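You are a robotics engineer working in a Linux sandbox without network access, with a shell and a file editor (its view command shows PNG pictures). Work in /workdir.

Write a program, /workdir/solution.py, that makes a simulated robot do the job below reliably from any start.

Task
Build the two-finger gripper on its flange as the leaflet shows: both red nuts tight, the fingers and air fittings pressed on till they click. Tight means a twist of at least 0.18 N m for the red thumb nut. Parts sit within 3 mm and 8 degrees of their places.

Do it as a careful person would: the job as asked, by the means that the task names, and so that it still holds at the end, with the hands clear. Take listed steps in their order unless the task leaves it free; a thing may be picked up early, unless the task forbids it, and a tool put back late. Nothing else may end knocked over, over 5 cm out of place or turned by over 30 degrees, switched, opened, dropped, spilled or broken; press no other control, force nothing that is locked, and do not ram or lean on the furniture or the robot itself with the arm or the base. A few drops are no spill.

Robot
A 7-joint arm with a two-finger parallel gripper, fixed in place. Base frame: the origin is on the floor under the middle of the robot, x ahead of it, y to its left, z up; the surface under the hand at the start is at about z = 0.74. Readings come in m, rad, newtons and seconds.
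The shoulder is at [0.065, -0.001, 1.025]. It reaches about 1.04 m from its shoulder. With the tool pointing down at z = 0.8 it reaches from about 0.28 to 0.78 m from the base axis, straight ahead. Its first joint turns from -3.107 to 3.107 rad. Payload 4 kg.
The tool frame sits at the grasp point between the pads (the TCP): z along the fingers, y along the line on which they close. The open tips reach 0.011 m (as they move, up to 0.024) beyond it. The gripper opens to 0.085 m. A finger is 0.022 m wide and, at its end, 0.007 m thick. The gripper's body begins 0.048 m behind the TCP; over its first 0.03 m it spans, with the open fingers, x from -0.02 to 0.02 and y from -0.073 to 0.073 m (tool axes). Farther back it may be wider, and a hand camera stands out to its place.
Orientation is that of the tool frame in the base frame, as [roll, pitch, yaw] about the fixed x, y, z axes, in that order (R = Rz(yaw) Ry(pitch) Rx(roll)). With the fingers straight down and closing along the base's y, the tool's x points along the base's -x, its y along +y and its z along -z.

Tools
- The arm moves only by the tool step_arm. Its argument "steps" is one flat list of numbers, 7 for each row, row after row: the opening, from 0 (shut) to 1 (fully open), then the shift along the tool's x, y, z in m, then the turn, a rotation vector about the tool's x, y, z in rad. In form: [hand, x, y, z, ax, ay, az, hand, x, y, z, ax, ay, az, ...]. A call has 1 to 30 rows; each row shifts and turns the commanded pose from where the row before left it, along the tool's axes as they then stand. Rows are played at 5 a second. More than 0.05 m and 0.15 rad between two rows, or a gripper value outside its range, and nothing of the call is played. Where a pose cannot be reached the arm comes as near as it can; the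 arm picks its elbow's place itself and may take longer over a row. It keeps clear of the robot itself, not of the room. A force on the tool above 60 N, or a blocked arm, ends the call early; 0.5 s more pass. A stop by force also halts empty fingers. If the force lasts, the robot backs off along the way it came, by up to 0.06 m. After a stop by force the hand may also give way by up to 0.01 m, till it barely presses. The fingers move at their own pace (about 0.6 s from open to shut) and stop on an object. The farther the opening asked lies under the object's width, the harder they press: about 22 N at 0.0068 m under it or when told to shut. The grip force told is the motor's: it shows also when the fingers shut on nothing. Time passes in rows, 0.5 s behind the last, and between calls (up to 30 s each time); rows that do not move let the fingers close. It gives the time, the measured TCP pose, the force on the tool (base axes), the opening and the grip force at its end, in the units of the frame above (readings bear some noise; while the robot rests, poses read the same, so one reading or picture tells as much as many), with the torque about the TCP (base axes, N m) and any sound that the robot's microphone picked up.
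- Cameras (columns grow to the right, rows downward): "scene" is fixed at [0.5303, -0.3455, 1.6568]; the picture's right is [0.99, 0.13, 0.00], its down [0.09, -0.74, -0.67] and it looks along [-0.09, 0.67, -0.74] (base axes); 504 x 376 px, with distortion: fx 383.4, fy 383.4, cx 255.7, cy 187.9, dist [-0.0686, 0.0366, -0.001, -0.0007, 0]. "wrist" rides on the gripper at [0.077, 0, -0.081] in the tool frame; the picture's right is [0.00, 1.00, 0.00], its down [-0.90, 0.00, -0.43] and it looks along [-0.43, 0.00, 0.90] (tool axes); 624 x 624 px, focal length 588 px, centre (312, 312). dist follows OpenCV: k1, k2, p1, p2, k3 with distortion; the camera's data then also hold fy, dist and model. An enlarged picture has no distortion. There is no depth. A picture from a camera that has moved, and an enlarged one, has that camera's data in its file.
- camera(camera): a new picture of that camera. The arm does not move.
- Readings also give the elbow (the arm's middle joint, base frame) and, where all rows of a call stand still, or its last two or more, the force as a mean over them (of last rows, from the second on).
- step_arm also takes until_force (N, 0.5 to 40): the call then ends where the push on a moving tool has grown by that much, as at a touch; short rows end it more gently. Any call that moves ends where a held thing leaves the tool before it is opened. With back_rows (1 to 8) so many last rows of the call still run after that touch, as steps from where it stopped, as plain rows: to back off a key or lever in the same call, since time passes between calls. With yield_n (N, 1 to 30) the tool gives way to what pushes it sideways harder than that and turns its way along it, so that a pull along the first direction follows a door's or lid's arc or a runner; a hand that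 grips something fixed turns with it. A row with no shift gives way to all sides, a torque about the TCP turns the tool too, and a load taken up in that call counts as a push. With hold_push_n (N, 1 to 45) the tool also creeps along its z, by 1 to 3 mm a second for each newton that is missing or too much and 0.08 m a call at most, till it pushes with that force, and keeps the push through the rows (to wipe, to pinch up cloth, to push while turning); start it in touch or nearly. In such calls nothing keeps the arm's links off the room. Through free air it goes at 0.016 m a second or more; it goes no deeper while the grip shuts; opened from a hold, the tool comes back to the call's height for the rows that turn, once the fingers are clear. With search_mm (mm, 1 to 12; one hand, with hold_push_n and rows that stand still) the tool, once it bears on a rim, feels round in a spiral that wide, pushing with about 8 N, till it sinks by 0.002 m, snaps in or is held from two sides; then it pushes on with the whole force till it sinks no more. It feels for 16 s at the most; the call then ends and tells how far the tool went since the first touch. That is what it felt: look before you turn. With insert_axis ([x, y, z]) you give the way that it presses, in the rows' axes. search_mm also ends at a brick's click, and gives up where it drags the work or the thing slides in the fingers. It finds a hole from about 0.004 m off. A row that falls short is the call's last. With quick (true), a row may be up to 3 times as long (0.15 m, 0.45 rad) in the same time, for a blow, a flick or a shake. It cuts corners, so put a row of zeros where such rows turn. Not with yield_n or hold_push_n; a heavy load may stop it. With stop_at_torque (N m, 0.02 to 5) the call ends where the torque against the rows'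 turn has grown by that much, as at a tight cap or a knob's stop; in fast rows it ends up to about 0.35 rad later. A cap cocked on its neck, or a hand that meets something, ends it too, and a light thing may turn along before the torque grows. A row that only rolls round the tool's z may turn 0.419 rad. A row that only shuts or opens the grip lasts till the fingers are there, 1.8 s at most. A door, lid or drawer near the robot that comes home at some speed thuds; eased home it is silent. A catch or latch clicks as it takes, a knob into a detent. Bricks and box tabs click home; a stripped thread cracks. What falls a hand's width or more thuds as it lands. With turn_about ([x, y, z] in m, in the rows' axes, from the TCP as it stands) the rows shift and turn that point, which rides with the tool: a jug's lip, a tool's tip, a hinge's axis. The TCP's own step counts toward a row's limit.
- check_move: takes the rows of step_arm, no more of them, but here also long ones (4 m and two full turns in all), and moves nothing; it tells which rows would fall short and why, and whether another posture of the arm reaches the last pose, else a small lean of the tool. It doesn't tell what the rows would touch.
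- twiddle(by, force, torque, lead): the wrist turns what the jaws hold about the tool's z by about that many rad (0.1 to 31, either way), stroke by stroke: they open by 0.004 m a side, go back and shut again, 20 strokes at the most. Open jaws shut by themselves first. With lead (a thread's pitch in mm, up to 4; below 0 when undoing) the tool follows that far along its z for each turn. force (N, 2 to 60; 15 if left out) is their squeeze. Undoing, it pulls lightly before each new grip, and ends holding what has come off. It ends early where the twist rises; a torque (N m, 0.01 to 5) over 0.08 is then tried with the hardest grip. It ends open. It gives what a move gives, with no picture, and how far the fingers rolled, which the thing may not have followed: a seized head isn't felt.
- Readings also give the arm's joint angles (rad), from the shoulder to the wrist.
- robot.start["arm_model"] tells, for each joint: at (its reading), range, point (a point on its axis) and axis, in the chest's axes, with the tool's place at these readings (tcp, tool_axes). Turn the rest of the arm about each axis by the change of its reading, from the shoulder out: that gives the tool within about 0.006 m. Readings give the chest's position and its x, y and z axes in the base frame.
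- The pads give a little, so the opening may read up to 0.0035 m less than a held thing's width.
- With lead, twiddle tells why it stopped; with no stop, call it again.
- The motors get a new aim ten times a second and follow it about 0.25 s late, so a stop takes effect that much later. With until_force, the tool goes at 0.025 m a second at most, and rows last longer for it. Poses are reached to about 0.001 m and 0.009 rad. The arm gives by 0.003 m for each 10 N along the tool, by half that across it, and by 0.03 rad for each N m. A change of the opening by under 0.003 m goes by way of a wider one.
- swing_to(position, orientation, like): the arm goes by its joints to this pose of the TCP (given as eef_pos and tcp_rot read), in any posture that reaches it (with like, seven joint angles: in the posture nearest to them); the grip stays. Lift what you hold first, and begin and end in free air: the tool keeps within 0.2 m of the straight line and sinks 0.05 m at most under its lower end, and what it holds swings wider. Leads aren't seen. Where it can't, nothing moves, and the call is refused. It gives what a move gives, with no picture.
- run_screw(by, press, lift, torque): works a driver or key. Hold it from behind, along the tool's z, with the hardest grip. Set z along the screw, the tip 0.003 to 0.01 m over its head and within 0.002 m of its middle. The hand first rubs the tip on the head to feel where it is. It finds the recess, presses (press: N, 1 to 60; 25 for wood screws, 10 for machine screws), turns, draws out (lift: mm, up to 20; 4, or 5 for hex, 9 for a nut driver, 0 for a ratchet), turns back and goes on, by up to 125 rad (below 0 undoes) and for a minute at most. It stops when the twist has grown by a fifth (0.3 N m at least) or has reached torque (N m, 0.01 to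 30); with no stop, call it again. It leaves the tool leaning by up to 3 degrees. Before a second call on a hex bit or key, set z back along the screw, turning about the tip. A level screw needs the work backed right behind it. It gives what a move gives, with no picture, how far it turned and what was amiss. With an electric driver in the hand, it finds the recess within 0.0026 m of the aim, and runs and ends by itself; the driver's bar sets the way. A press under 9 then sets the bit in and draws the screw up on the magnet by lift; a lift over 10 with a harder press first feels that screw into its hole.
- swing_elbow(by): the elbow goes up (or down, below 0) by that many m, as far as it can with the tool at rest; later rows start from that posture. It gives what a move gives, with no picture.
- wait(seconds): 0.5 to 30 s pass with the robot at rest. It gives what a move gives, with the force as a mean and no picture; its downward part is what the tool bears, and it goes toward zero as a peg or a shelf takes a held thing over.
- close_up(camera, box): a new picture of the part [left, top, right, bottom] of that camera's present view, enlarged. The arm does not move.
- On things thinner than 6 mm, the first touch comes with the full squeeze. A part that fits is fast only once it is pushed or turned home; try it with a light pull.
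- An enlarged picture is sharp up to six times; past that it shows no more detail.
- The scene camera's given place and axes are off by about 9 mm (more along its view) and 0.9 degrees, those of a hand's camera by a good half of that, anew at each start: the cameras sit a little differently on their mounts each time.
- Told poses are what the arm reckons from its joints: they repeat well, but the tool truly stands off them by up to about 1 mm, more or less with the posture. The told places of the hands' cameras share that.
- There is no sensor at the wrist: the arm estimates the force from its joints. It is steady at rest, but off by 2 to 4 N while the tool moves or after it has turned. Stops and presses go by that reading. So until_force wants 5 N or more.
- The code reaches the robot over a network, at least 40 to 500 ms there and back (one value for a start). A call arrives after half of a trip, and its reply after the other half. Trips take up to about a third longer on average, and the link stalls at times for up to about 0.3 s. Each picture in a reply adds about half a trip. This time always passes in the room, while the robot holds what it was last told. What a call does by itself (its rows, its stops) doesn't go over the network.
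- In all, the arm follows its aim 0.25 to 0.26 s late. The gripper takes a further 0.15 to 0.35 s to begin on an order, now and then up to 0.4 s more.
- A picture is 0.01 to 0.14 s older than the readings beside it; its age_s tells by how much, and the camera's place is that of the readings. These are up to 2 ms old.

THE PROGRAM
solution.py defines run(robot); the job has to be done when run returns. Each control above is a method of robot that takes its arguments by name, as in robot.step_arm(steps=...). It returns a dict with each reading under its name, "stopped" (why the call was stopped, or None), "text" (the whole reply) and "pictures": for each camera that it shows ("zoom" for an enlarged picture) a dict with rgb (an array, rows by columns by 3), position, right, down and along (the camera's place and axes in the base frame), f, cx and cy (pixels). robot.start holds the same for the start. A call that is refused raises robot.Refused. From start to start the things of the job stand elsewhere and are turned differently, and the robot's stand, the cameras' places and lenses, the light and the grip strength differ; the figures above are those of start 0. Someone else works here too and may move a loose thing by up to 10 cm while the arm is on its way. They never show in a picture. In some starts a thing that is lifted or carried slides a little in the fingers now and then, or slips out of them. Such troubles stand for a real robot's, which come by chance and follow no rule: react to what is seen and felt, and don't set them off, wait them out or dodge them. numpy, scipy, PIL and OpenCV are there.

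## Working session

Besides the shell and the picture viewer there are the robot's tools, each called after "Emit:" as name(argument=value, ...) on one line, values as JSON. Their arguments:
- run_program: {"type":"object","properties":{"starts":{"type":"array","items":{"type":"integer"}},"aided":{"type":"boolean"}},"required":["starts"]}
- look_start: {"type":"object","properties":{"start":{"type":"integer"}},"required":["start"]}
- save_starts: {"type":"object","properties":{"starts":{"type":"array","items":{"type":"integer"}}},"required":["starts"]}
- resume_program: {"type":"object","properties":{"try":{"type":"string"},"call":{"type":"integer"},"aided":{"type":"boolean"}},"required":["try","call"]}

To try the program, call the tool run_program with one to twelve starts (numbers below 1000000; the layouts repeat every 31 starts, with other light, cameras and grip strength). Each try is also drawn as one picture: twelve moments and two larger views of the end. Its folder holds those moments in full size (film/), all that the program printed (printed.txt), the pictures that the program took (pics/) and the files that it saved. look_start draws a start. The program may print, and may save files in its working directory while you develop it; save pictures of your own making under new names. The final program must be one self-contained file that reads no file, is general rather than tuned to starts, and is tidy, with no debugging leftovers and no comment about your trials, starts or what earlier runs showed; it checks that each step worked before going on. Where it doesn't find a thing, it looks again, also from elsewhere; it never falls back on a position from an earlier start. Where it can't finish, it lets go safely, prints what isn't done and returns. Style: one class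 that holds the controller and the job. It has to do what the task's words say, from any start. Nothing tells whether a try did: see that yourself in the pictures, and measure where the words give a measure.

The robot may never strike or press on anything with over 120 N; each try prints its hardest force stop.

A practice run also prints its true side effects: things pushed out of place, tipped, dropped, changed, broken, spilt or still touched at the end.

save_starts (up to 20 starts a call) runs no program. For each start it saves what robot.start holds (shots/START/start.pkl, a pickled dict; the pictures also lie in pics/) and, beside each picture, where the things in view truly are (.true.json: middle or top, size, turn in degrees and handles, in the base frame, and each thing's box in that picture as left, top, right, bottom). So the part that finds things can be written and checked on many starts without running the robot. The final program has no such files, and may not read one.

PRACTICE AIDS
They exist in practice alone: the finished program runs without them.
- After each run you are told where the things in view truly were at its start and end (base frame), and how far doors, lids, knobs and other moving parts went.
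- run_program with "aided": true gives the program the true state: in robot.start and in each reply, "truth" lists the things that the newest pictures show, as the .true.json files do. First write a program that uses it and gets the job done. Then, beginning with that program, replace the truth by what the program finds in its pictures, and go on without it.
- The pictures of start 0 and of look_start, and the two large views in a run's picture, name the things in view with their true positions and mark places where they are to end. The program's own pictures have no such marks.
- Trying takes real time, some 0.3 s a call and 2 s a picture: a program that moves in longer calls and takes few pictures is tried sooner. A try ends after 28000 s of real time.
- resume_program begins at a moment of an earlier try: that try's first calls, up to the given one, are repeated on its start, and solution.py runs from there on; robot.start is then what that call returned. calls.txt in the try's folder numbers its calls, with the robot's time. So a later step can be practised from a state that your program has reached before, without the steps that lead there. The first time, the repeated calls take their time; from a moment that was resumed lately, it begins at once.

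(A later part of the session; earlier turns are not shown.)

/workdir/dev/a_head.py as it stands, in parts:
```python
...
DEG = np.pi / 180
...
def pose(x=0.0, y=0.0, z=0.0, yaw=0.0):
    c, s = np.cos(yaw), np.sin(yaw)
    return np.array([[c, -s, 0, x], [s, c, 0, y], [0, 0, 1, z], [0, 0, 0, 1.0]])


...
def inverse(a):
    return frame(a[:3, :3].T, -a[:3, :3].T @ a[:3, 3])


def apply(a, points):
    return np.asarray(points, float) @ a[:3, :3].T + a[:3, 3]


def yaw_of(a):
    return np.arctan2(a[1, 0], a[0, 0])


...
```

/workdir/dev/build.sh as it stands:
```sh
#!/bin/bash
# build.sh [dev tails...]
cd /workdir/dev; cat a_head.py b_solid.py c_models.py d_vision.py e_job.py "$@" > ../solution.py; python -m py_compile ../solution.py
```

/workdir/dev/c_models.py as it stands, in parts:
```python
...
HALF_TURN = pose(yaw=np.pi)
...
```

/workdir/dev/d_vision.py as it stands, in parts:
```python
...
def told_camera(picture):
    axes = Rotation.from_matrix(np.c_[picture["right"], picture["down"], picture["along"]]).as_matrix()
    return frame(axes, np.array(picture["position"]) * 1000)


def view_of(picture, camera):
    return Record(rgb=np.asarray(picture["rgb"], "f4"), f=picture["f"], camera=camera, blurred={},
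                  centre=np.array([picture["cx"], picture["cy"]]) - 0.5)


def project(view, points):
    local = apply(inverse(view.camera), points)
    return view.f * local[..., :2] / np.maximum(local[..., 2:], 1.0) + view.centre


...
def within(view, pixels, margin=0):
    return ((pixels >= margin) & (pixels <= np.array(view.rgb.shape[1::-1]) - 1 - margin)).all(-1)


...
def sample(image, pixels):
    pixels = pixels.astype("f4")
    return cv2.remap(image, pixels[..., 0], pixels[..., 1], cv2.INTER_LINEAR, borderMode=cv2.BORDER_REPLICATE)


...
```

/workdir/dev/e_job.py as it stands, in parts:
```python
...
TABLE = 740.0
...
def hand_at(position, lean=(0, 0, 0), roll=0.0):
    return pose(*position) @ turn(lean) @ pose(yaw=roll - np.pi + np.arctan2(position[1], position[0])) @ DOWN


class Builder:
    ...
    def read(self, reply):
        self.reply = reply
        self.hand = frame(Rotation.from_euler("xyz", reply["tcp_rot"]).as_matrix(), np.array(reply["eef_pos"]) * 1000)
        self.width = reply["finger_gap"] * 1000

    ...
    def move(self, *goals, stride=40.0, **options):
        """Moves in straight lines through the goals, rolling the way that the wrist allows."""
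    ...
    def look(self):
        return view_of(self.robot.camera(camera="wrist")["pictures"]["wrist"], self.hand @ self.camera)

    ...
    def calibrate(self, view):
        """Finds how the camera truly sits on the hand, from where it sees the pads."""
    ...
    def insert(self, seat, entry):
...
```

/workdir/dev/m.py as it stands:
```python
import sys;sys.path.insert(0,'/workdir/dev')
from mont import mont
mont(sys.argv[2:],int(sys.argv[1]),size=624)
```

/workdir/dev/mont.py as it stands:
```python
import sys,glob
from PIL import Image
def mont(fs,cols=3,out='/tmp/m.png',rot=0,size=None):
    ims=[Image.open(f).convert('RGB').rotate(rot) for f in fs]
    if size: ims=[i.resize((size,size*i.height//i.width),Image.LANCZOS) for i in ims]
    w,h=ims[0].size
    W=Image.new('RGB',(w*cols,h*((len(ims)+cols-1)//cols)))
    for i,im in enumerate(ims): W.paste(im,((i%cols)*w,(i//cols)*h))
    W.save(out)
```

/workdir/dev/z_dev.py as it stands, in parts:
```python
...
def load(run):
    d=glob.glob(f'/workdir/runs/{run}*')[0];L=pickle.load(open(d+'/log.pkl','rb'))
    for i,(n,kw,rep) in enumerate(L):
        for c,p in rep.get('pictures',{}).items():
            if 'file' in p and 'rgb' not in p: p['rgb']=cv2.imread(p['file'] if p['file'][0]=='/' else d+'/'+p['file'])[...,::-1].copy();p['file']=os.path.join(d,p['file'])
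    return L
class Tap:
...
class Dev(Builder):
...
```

View /workdir/start0/pics/000_scene.png

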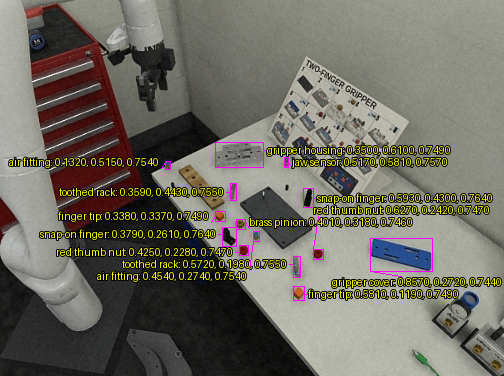

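```bash
cd /workdir; ls runs/011_start1 | head -30; python dev/m.py 3 runs/011_start1/p0{02,04,05,06,07,09,11,13,15}.png; ls shots/0 shots/0/pics; python -c "
import json;d=json.load(open('shots/0/pics/000_scene.true.json'));print(json.dumps(d)[:3000])"
```

```text
calls.txt
film
film.png
log.pkl
o019_flange.jpg
o021_base.jpg
o023_loose_housing.jpg
o029_base.jpg
o029_held_housing.jpg
o033_base.jpg
o033_held_housing.jpg
o037_base.jpg
o037_seated_housing.jpg
o040_loose_pinion.jpg
o047_base.jpg
o047_held_pinion.jpg
o051_base.jpg
o051_held_pinion.jpg
o055_base.jpg
o056_seated_pinion.jpg
o059_loose_rack.jpg
o066_base.jpg
o066_held_rack.jpg
o070_base.jpg
o070_held_rack.jpg
o074_base.jpg
o075_seated_rack.jpg
o078_loose_rack.jpg
o085_base.jpg
o085_held_rack.jpg
shots/0:
pics
start.pkl

shots/0/pics:
000_scene.json
000_scene.png
000_scene.true.json
000_wrist.json
000_wrist.png
000_wrist.true.json
{"time_s": 0.0, "things": [{"name": "gripper housing", "centre": [0.35, 0.61, 0.749], "size": [0.16, 0.085, 0.018], "yaw": -160.0, "tilt": 0, "foot_top_z": [0.74, 0.758], "box": [215, 142, 263, 167]}, {"name": "brass pinion", "centre": [0.401, 0.318, 0.746], "size": [0.027, 0.027, 0.011], "yaw": -93.0, "tilt": 0, "foot_top_z": [0.74, 0.751], "box": [236, 219, 245, 229]}, {"name": "gripper cover", "centre": [0.857, 0.272, 0.744], "size": [0.16, 0.058, 0.008], "yaw": -10.0, "tilt": 0, "foot_top_z": [0.74, 0.748], "box": [370, 238, 432, 271]}, {"name": "toothed rack", "centre": [0.572, 0.198, 0.755], "size": [0.06, 0.013, 0.03], "yaw": -81.0, "tilt": 0, "foot_top_z": [0.74, 0.77], "box": [293, 256, 300, 277]}, {"name": "dowel pin", "centre": [0.526, 0.474, 0.75], "size": [0.01, 0.01, 0.02], "yaw": 74.0, "tilt": 0, "foot_top_z": [0.74, 0.759]}, {"name": "finger tip", "centre": [0.338, 0.337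, 0.749], "size": [0.02, 0.02, 0.018], "yaw": -126.0, "tilt": 0, "foot_top_z": [0.74, 0.758], "box": [215, 211, 225, 221]}, {"name": "toothed rack", "centre": [0.359, 0.443, 0.755], "size": [0.06, 0.013, 0.03], "yaw": -89.0, "tilt": 0, "foot_top_z": [0.74, 0.77], "box": [230, 183, 236, 200]}, {"name": "dowel pin", "centre": [0.169, 0.438, 0.75], "size": [0.01, 0.01, 0.02], "yaw": -6.0, "tilt": 0, "foot_top_z": [0.74, 0.759]}, {"name": "finger tip", "centre": [0.581, 0.119, 0.749], "size": [0.02, 0.02, 0.018], "yaw": -127.0, "tilt": 0, "foot_top_z": [0.74, 0.758], "box": [293, 286, 304, 300]}, {"name": "jaw sensor", "centre": [0.517, 0.581, 0.757], "size": [0.013, 0.013, 0.034], "yaw": -27.0, "tilt": 0, "foot_top_z": [0.74, 0.774], "box": [284, 157, 288, 167]}, {"name": "snap-on finger", "centre": [0.379, 0.261, 0.764], "size": [0.02, 0.035, 0.049], "yaw": -121.0, "tilt": 0, "foot_top_z": [0.74, 0.789], "box": [222, 227, 236, 246]}, {"name": "red thumb nut", "centre": [0.425, 0.228, 0.747], "size": [0.026, 0.026, 0.015], "yaw": 40.0, "tilt": 0, "foot_top_z": [0.74, 0.755], "box": [239, 245, 248, 255]}, {"name": "air fitting", "centre": [0.132, 0.515, 0.754], "size": [0.016, 0.014, 0.029], "yaw": -109.0, "tilt": 0, "foot_top_z": [0.74, 0.769], "box": [165, 161, 170, 169]}, {"name": "snap-on finger", "centre": [0.593, 0.43, 0.764], "size": [0.02, 0.035, 0.049], "yaw": 171.0, "tilt": 0, "foot_top_z": [0.74, 0.789], "box": [303, 188, 313, 207]}, {"name": "red thumb nut", "centre": [0.627, 0.242, 0.747], "size": [0.026, 0.026, 0.015], "yaw": -171.0, "tilt": 0, "foot_top_z": [0.74, 0.755], "box": [313, 249, 323, 259]}, {"name": "air fitting", "centre": [0.454, 0.274, 0.754], "size": [0.016, 0.014, 0.029], "yaw": 84.0, "tilt": 0, "foot_top_z": [0.74, 0.769], "box": [253, 231, 259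, 241]}]}
```

```bash
cd /workdir; ls runs/011_start1/p0[01]*.png; python dev/m.py 3 $(ls runs/011_start1/p0[01]*.png | head -12); cat dev/mont.py; cat dev/z_exp2.py; cat runs/011_start1/calls.txt | head -24 | cut -c1-150
```

```text
runs/011_start1/p002.png
runs/011_start1/p004.png
runs/011_start1/p005.png
runs/011_start1/p006.png
runs/011_start1/p007.png
runs/011_start1/p009.png
runs/011_start1/p011.png
runs/011_start1/p013.png
runs/011_start1/p015.png
runs/011_start1/p017.png
runs/011_start1/p019.png
import sys,glob
from PIL import Image
def mont(fs,cols=3,out='/tmp/m.png',rot=0,size=None):
    ims=[Image.open(f).convert('RGB').rotate(rot) for f in fs]
    if size: ims=[i.resize((size,size*i.height//i.width),Image.LANCZOS) for i in ims]
    w,h=ims[0].size
    W=Image.new('RGB',(w*cols,h*((len(ims)+cols-1)//cols)))
    for i,im in enumerate(ims): W.paste(im,((i%cols)*w,(i//cols)*h))
    W.save(out)
def run(robot):
    rng=np.random.default_rng(1);log=[]
    def step(*rows,**kw):
        return robot.step_arm(steps=[float(v) for r in rows for v in (1,*np.array(r[:3])/1000,*r[3:],*[0]*(6-len(r)))],**kw)
    a=np.eye(4)
    def go(rows,**kw):
        nonlocal a
        r=step(*rows,**kw)
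        for x in rows: a=a@pose(*x[:3])@turn(list(x[3:]) or [0,0,0])
        p=robot.camera(camera='wrist')['pictures']['wrist'];log.append((a,r,p))
    go([(0,40,0)])
    for k in range(8): go([(0,0,2)])
    for k in range(6): go([(*rng.uniform(-1,1,2),0)])
    for k in range(6): go([(*rng.uniform(-1,1,2),-5*(-1)**k)])
    for k in range(4): go([(0,0,-1*(-1)**k)]*8,until_force=8)
    for k in range(4): go([(0,0,-20,0,0,.1),(0,0,20,0,0,-.1)])
    for k in range(2):
        r=robot.wait(seconds=1);p=robot.camera(camera='wrist')['pictures']['wrist'];log.append((a,r,p))
    pickle.dump(log,open('moves.pkl','wb'))
1 6.1 s step_arm
2 6.5 s camera
3 8.8 s step_arm
4 9.2 s camera
5 9.9 s close_up
6 10.6 s close_up
7 11.3 s camera
8 13.8 s step_arm
9 14.2 s camera
10 16.5 s step_arm
11 17.0 s camera
12 19.4 s step_arm
13 19.8 s camera
14 23.4 s step_arm
15 23.9 s camera
16 26.5 s step_arm
17 26.9 s camera
18 29.2 s step_arm
19 29.6 s camera
20 35.3 s step_arm
21 35.7 s camera
22 39.7 s step_arm
23 40.1 s camera
24 43.0 s step_arm
```

View /tmp/m.png

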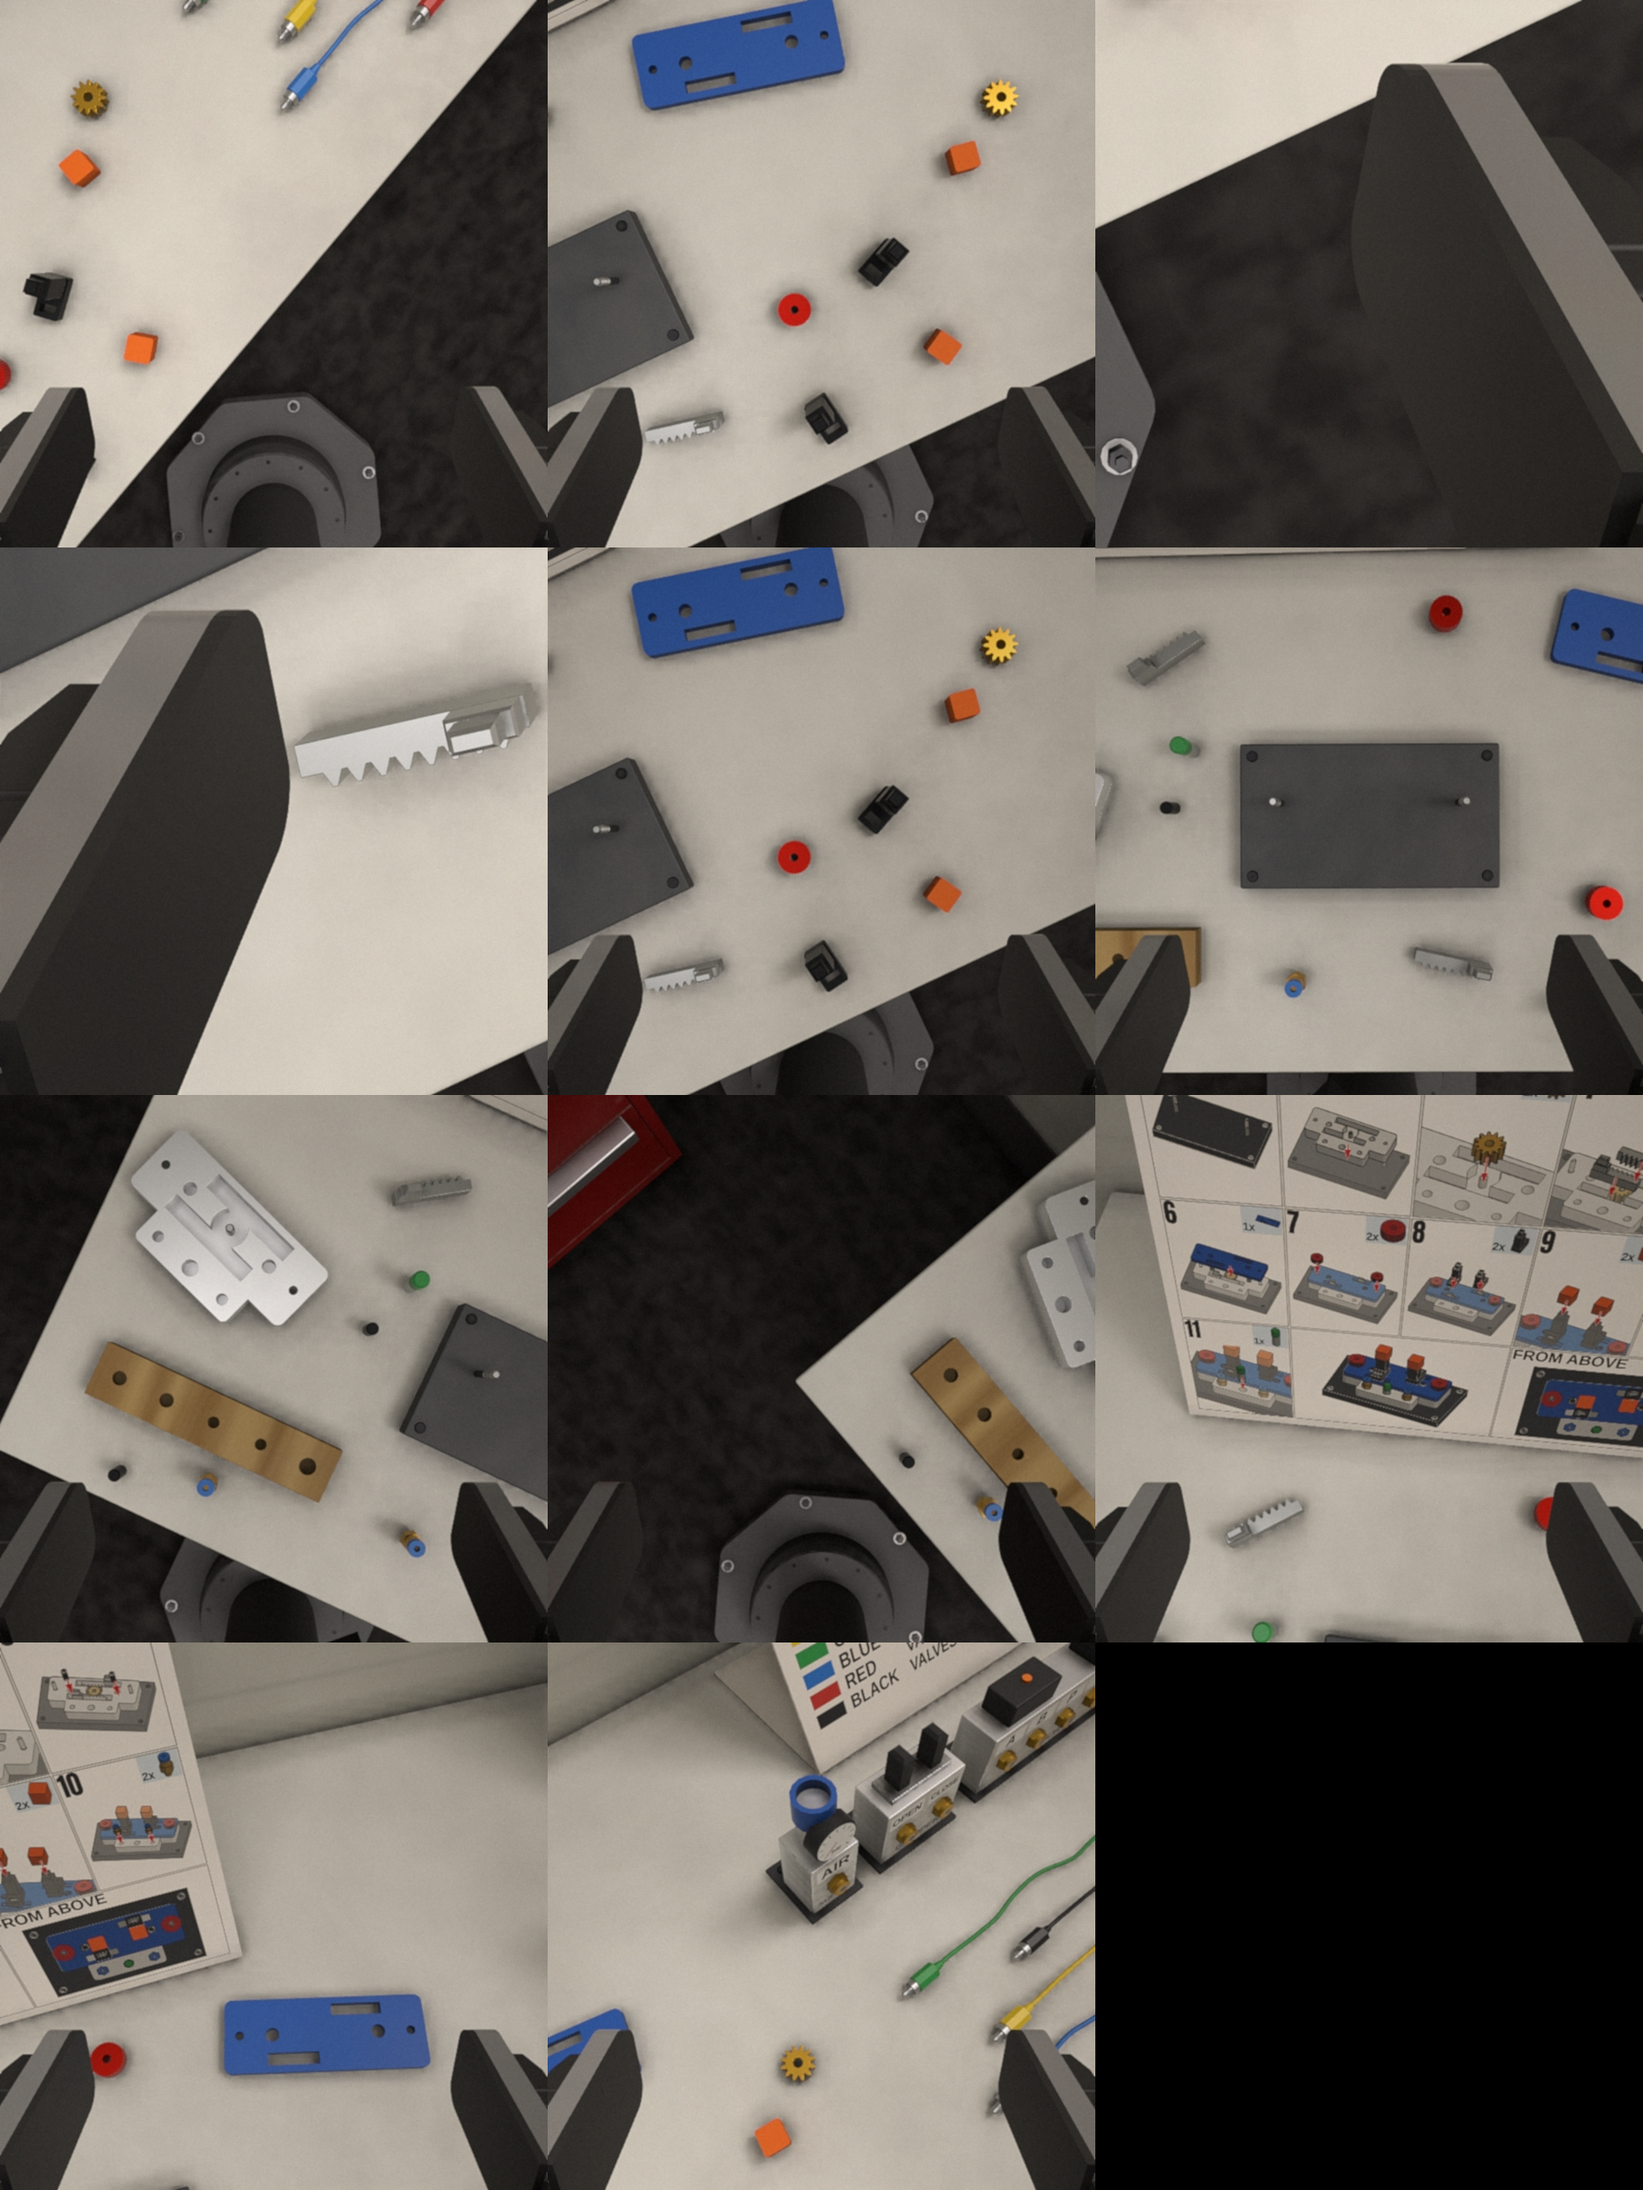

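```bash
cd /workdir; cat > /tmp/p.py <<'E'
import json,glob,numpy as np,cv2,pickle
im=np.full((1100,1200,3),255,'u1')
def px(x,y): return int(100+x*1000),int(900-y*1000)
for r in (300,500,700,790,900): cv2.circle(im,px(0,0),r,(200,200,200),1)
col={'gripper housing':(128,128,128),'gripper cover':(255,0,0)}
for s in range(16):
    T={}
    for f in glob.glob(f'shots/{s}/pics/*.true.json'):
        for t in json.load(open(f))['things']: T[(t['name'],tuple(t['centre']))]=t
    st=pickle.load(open(f'shots/{s}/start.pkl','rb'))
    print(s,len(T),st['eef_pos'],np.round(st['tcp_rot'],2),np.round(st['pictures']['scene']['position'],2),st.get('chest position'))
    for t in T.values():
        cv2.circle(im,px(*t['centre'][:2]),4,col.get(t['name'],(0,0,200)),-1)
        cv2.putText(im,str(s),px(*t['centre'][:2]),0,0.4,(0,0,0))
cv2.imwrite('/tmp/m.png',im)
E
python /tmp/p.py
```

```text
0 16 [0.1928, 0.4156, 1.0982] [3.14 0.   3.14] [ 0.53 -0.35  1.66] [-0.0002, -0.0, 1.0248]
1 16 [0.4339, 0.1453, 1.0589] [ 3.14  0.   -3.14] [-0.37  0.33  1.5 ] [0.0, -0.0001, 1.0249]
2 16 [0.485, 0.1274, 1.0564] [ 3.14  0.   -3.14] [-0.23  0.26  1.59] [0.0002, -0.0001, 1.025]
3 16 [0.0394, 0.3745, 1.0721] [3.14 0.   3.14] [-0.1   0.71  1.46] [0.0, 0.0001, 1.0247]
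4 16 [0.4829, 0.2593, 1.0035] [ 3.14  0.   -3.14] [ 0.1  -0.51  1.54] [0.0002, 0.0001, 1.0246]
5 16 [0.1296, 0.441, 1.0703] [3.14 0.   3.14] [ 0.93 -0.63  1.58] [0.0001, -0.0, 1.0248]
6 16 [0.2858, 0.3602, 1.0477] [-3.14  0.    3.14] [-0.3   0.55  1.57] [0.0001, -0.0001, 1.0248]
7 16 [0.4021, 0.3233, 1.0022] [-3.14 -0.    3.14] [-0.36  0.41  1.51] [0.0001, -0.0001, 1.0248]
8 16 [0.3942, 0.2367, 1.105] [-3.14  0.   -3.14] [ 0.37 -0.46  1.46] [-0.0002, 0.0001, 1.0248]
9 16 [0.5124, 0.1814, 1.0006] [ 3.14 -0.   -3.14] [-0.31  0.39  1.39] [-0.0, 0.0, 1.0247]
10 16 [0.3142, 0.3358, 1.0755] [-3.14  0.    3.14] [ 0.64 -0.34  1.61] [-0.0, 0.0001, 1.0249]
11 16 [0.1797, 0.4231, 1.007] [-3.14  0.    3.14] [ 0.83 -0.56  1.83] [0.0001, -0.0001, 1.0247]
12 16 [0.4353, 0.1486, 1.0359] [3.14 0.   3.14] [-0.38  0.59  1.37] [-0.0002, 0.0, 1.0249]
13 16 [0.3947, 0.1793, 1.0663] [ 3.14 -0.    3.14] [-0.15  0.56  1.41] [0.0001, 0.0, 1.0249]
14 16 [0.4408, 0.1319, 1.0423] [-3.14  0.   -3.14] [-0.26  0.41  1.59] [0.0002, -0.0, 1.0249]
15 16 [0.4406, 0.1052, 1.1051] [3.14 0.   3.14] [-0.33  0.59  1.43] [0.0, 0.0002, 1.0248]
```

View /tmp/m.png

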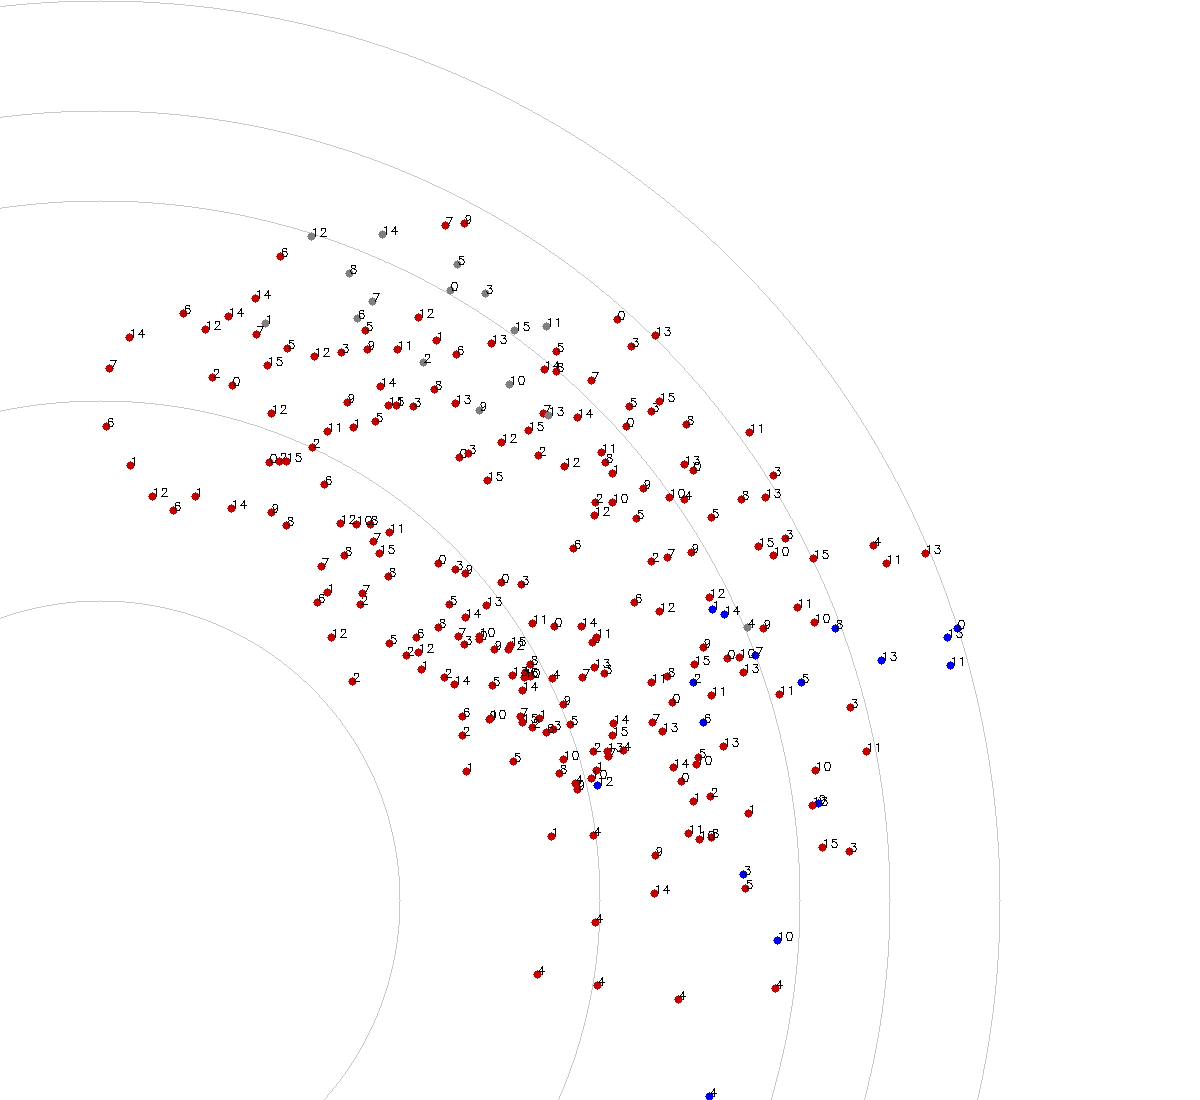

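```bash
cd /workdir; python - <<'E'
import sys;sys.path.insert(0,'dev')
from mont import mont
mont([f'shots/{s}/pics/000_scene.png' for s in (4,11,13,15,10,3)],3,size=600)
E
```

```text
(no output)
```

View /tmp/m.png

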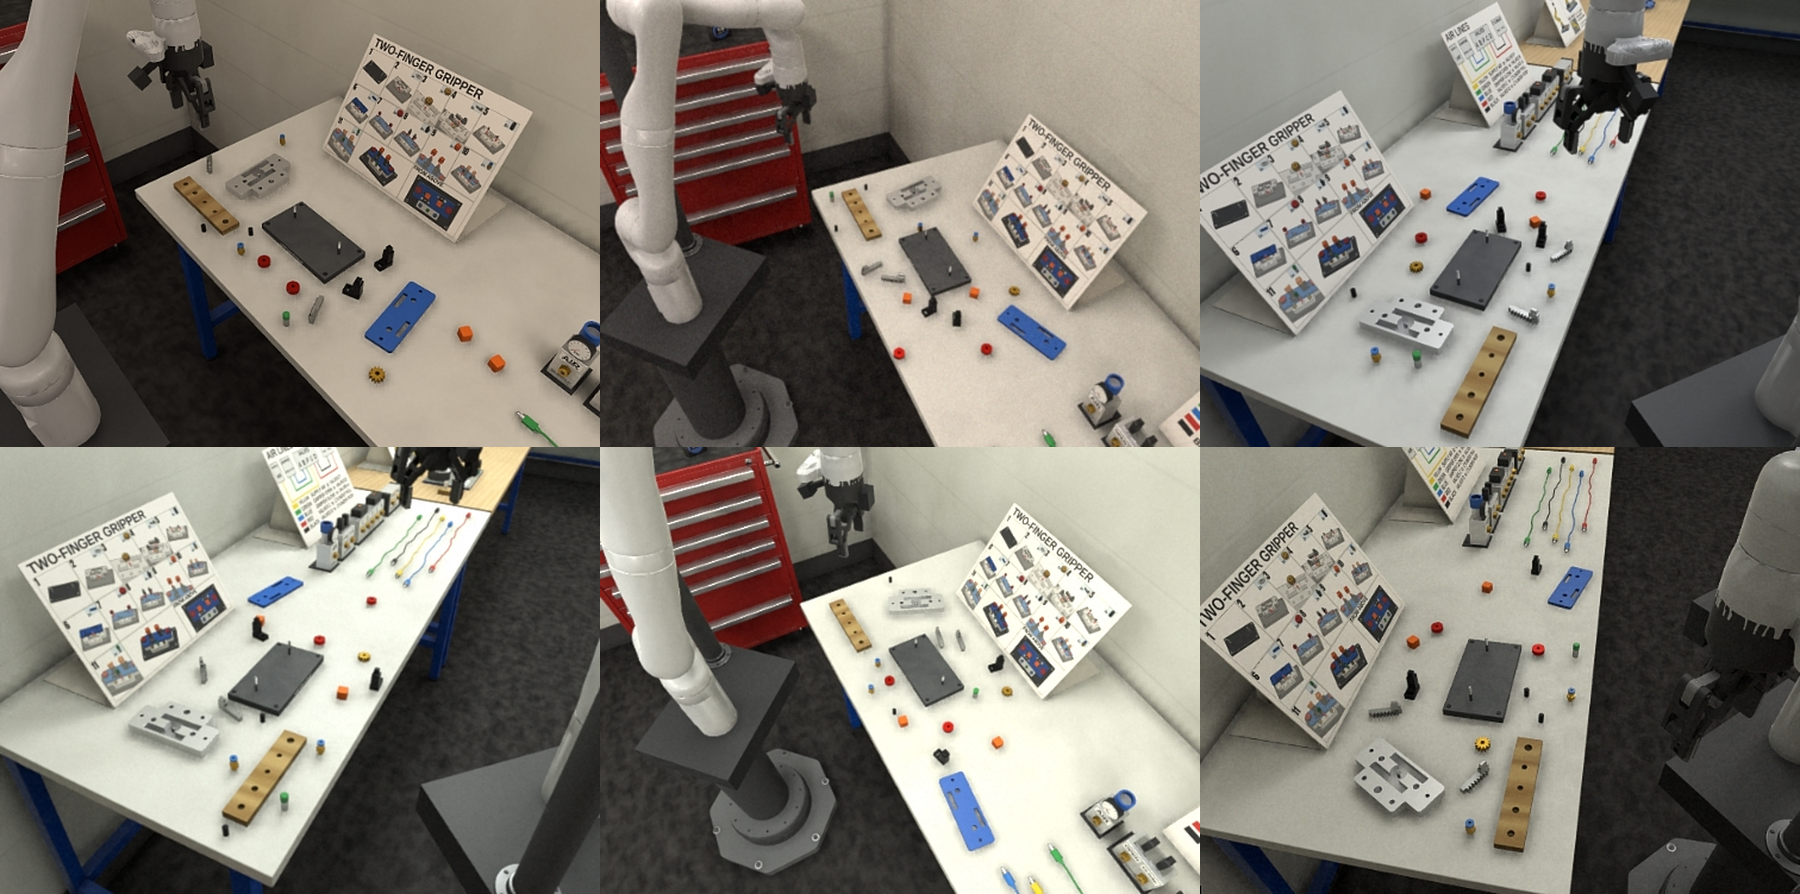

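```bash
cd /workdir; cat > /tmp/p.py <<'E'
exec(open('/workdir/dev/ld.py').read())
def spot_flange(view):
    grid=np.stack(np.meshgrid(np.arange(-400,1000,4.),np.arange(-900,900,4.),[756.],indexing='ij'),-1)[:,:,0]
    px=project(view,grid)
    grey=sample(view.rgb,px).mean(2)*within(view,px)
    light=np.clip(grey/np.percentile(grey[grey>0],85)*4-2,0,1).astype('f4')
    x,y=np.mgrid[-35:36,-35:36]*4.
    best=[]
    for yaw in np.arange(0,180,4)*DEG:
        u,v=np.abs(x*np.cos(yaw)+y*np.sin(yaw))-100,np.abs(-x*np.sin(yaw)+y*np.cos(yaw))-56
        d=np.maximum(u,v)
        inner,ring=(d<-4).astype('f4'),((d>10)&(d<30)).astype('f4')
        s=cv2.filter2D(light,-1,ring/ring.sum()-inner/inner.sum())
        i=np.unravel_index(s.argmax(),s.shape);best.append((s[i],*grid[i][:2],yaw))
    return max(best)
P=[]
for s in range(16):
    st=pickle.load(open(f'shots/{s}/start.pkl','rb'))
    p=st['pictures']['scene'];w=st['pictures']['wrist']
    if s<2: print({k:v for k,v in p.items() if k!='rgb'},{k:v for k,v in w.items() if k!='rgb'})
    K=np.array([[p['f'],0,p['cx']],[0,p.get('fy',p['f']),p['cy']],[0,0,1]])
    q=dict(p,rgb=cv2.undistort(p['rgb'],K,np.array(p['dist'])))
    sc,x,y,yaw=spot_flange(view_of(q,told_camera(p)))
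    T=pose(x,y,756,yaw)
    if T[:2,1]@T[:2,3]<0: T=T@HALF_TURN
    T=T@pose(0,10)
    th=json.load(open(f'shots/{s}/pics/000_scene.true.json'))['things']
    L=apply(inverse(T),np.array([t['centre'] for t in th])*1000);P.append(L)
    print(s,p.get('model'),w['f'],w['rgb'].shape,'dist' in w,round(float(sc),2),T[:2,3],round(yaw_of(T)/DEG),'robot at',inverse(T)[:2,3],'x',L[:,0].min().round(),L[:,0].max().round(),'y',L[:,1].min().round(),L[:,1].max().round())
E
python /tmp/p.py
```

```text
{'position': array([ 0.53, -0.35,  1.66]), 'right': array([0.99, 0.13, 0.  ]), 'down': array([ 0.09, -0.74, -0.67]), 'along': array([-0.09,  0.67, -0.74]), 'f': 383.4, 'cx': 255.7, 'cy': 187.9, 'fy': 383.4, 'dist': array([-0.07,  0.04, -0.  , -0.  ,  0.  ]), 'model': 'radial', 'age_s': 0.046} {'position': array([0.12, 0.42, 1.18]), 'right': array([0., 1., 0.]), 'down': array([ 0.9 , -0.  ,  0.43]), 'along': array([ 0.43,  0.  , -0.9 ]), 'f': 588.0, 'cx': 312.0, 'cy': 312.0, 'age_s': 0.028}
0 radial 588.0 (624, 624, 3) False 0.99 [506.95 367.19] -44 robot at [-109.59 -616.29] x -372.0 318.0 y -184.0 175.0
{'position': array([-0.37,  0.33,  1.5 ]), 'right': array([ 0.06, -1.  ,  0.  ]), 'down': array([-0.7 , -0.04, -0.71]), 'along': array([ 0.71,  0.04, -0.7 ]), 'f': 448.8, 'cx': 255.7, 'cy': 187.9, 'fy': 448.8, 'dist': array([-0.07,  0.04, -0.  , -0.  ,  0.  ]), 'model': 'radial', 'age_s': 0.126} {'position': array([0.36, 0.14, 1.14]), 'right': array([-0.,  1.,  0.]), 'down': array([0.9 , 0.  , 0.43]), 'along': array([ 0.43,  0.  , -0.9 ]), 'f': 588.0, 'cx': 312.0, 'cy': 312.0, 'age_s': 0.015}
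1 radial 588.0 (624, 624, 3) False 0.99 [363.43 358.69] -48 robot at [  23.38 -510.09] x -295.0 392.0 y -197.0 156.0
2 radial 588.0 (624, 624, 3) False 0.99 [366.95 331.19] -44 robot at [ -33.89 -493.14] x -317.0 333.0 y -161.0 137.0
3 radial 588.0 (624, 624, 3) False 0.97 [502.95 355.19] -44 robot at [-115.05 -604.88] x -322.0 390.0 y -168.0 168.0
4 radial 588.0 (624, 624, 3) False 0.97 [613.99  59.65] -92 robot at [  81.04 -611.54] x -340.0 430.0 y -172.0 149.0
5 radial 588.0 (624, 624, 3) False 0.96 [486.95 307.19] -44 robot at [-136.89 -559.24] x -386.0 319.0 y -174.0 164.0
6 radial 588.0 (624, 624, 3) False 0.96 [358.43 363.66] -40 robot at [ -40.82 -508.97] x -355.0 307.0 y -163.0 138.0
7 radial 588.0 (624, 624, 3) False 1.0 [398.95 395.19] -44 robot at [ -12.45 -561.41] x -376.0 289.0 y -172.0 164.0
8 radial 588.0 (624, 624, 3) False 0.95 [403.43 390.69] -48 robot at [  20.39 -561.23] x -279.0 382.0 y -172.0 193.0
9 radial 588.0 (624, 624, 3) False 0.92 [470.43 339.66] -40 robot at [-142.04 -562.58] x -298.0 346.0 y -174.0 190.0
10 radial 588.0 (624, 624, 3) False 0.97 [502.95 283.19] -44 robot at [-165.07 -553.09] x -242.0 350.0 y -151.0 163.0
11 radial 588.0 (624, 624, 3) False 0.95 [575.43 334.69] -48 robot at [-136.31 -651.58] x -347.0 266.0 y -191.0 158.0
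12 radial 588.0 (624, 624, 3) False 0.97 [338.95 391.19] -44 robot at [  27.93 -516.85] x -293.0 306.0 y -190.0 124.0
13 radial 588.0 (624, 624, 3) False 0.96 [522.95 339.19] -44 robot at [-140.55 -607.26] x -246.0 306.0 y -159.0 215.0
14 radial 588.0 (624, 624, 3) False 0.99 [379.43 414.69] -48 robot at [  54.29 -559.46] x -345.0 420.0 y -200.0 126.0
15 radial 588.0 (624, 624, 3) False 0.89 [515.43 374.69] -48 robot at [ -66.44 -633.76] x -352.0 377.0 y -202.0 172.0
```

```bash
cd /workdir/dev; cat > z_exp3.py <<'E'
SHOULDER=np.array([60,0,1025.])
def reach_left(hand): return 728-np.linalg.norm(apply(hand,(0,0,-310))-SHOULDER)
def spot_flange(view):
    grid=np.stack(np.meshgrid(np.arange(-400,1000,4.),np.arange(-900,900,4.),[756.],indexing='ij'),-1)[:,:,0]
    px=project(view,grid)
    grey=sample(view.rgb,px).mean(2)*within(view,px)
    light=np.clip(grey/np.percentile(grey[grey>0],85)*4-2,0,1).astype('f4')
    x,y=np.mgrid[-35:36,-35:36]*4.
    best=[]
    for yaw in np.arange(0,180,4)*DEG:
        u,v=np.abs(x*np.cos(yaw)+y*np.sin(yaw))-100,np.abs(-x*np.sin(yaw)+y*np.cos(yaw))-56
        d=np.maximum(u,v)
        inner,ring=(d<-4).astype('f4'),((d>10)&(d<30)).astype('f4')
        s=cv2.filter2D(light,-1,ring/ring.sum()-inner/inner.sum())
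        i=np.unravel_index(s.argmax(),s.shape);best.append((s[i],*grid[i][:2],yaw))
    return max(best)
def viewpoint(s,target,distance):
    a=np.arctan2(target[1],target[0])
    for tilt in range(25,70,5):
        hand=hand_at(target,tilt*DEG*np.array([np.sin(a),-np.cos(a),0]))
        camera=hand@s.camera
        hand=pose(*(target-camera[:3,3]-distance*camera[:3,2]))@hand
        hand[2,3]=max(hand[2,3],TABLE+290)
        if reach_left(hand)>5: break
    return hand
def run(robot):
    robot=Tap(robot);b=Dev(robot)
    try:
        p=robot.close_up(camera='scene',box=[0,0,504,376])['pictures']['zoom']
        sc,x,y,yaw=spot_flange(view_of(p,told_camera(p)))
        T=pose(x,y,756,yaw)
        if T[:2,1]@T[:2,3]<0: T=T@HALF_TURN
        T=T@pose(0,10);print(sc,T[:2,3],yaw_of(T)/DEG,np.shape(p['rgb']))
        for x,y in [(0,90),(-160,90),(-320,90),(-320,-90),(-160,-90),(0,-90),(170,-90),(340,-90),(340,90),(170,90)]:
            b.move(viewpoint(b,apply(T,(x,y,-16)),400))
            v=b.look()
            if (x,y)==(0,90): print('CAL',b.calibrate(v),b.camera[:3,3])
        robot.log[0][2]['dev']=dict(camera=b.camera,rough=T)
    finally:
        pickle.dump(robot.log,open('log.pkl','wb'))
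E
python - <<'E'
s=open('/workdir/dev/z_dev.py').read()
i=s.find("def run(robot):")
if i>0: open('/workdir/dev/z_dev.py','w').write(s[:i])
E
tail -3 z_dev.py; head -3 z_exp1.py; ./build.sh z_dev.py z_exp3.py
```

```text
        s.measure();rel=s.hand@s.held.place;T=s.base@seat
        print('BIAS',s.held.name,'tool axes',np.round((rel[:3,3]-T[:3,3])@s.hand[:3,:3],2),np.round(turn_between(T,rel)@s.hand[:3,:3]/DEG,2))
        s.base,s.held.place=keep
def run(robot):
    robot=Tap(robot,('012',198));b=Dev(robot)
    try:
```

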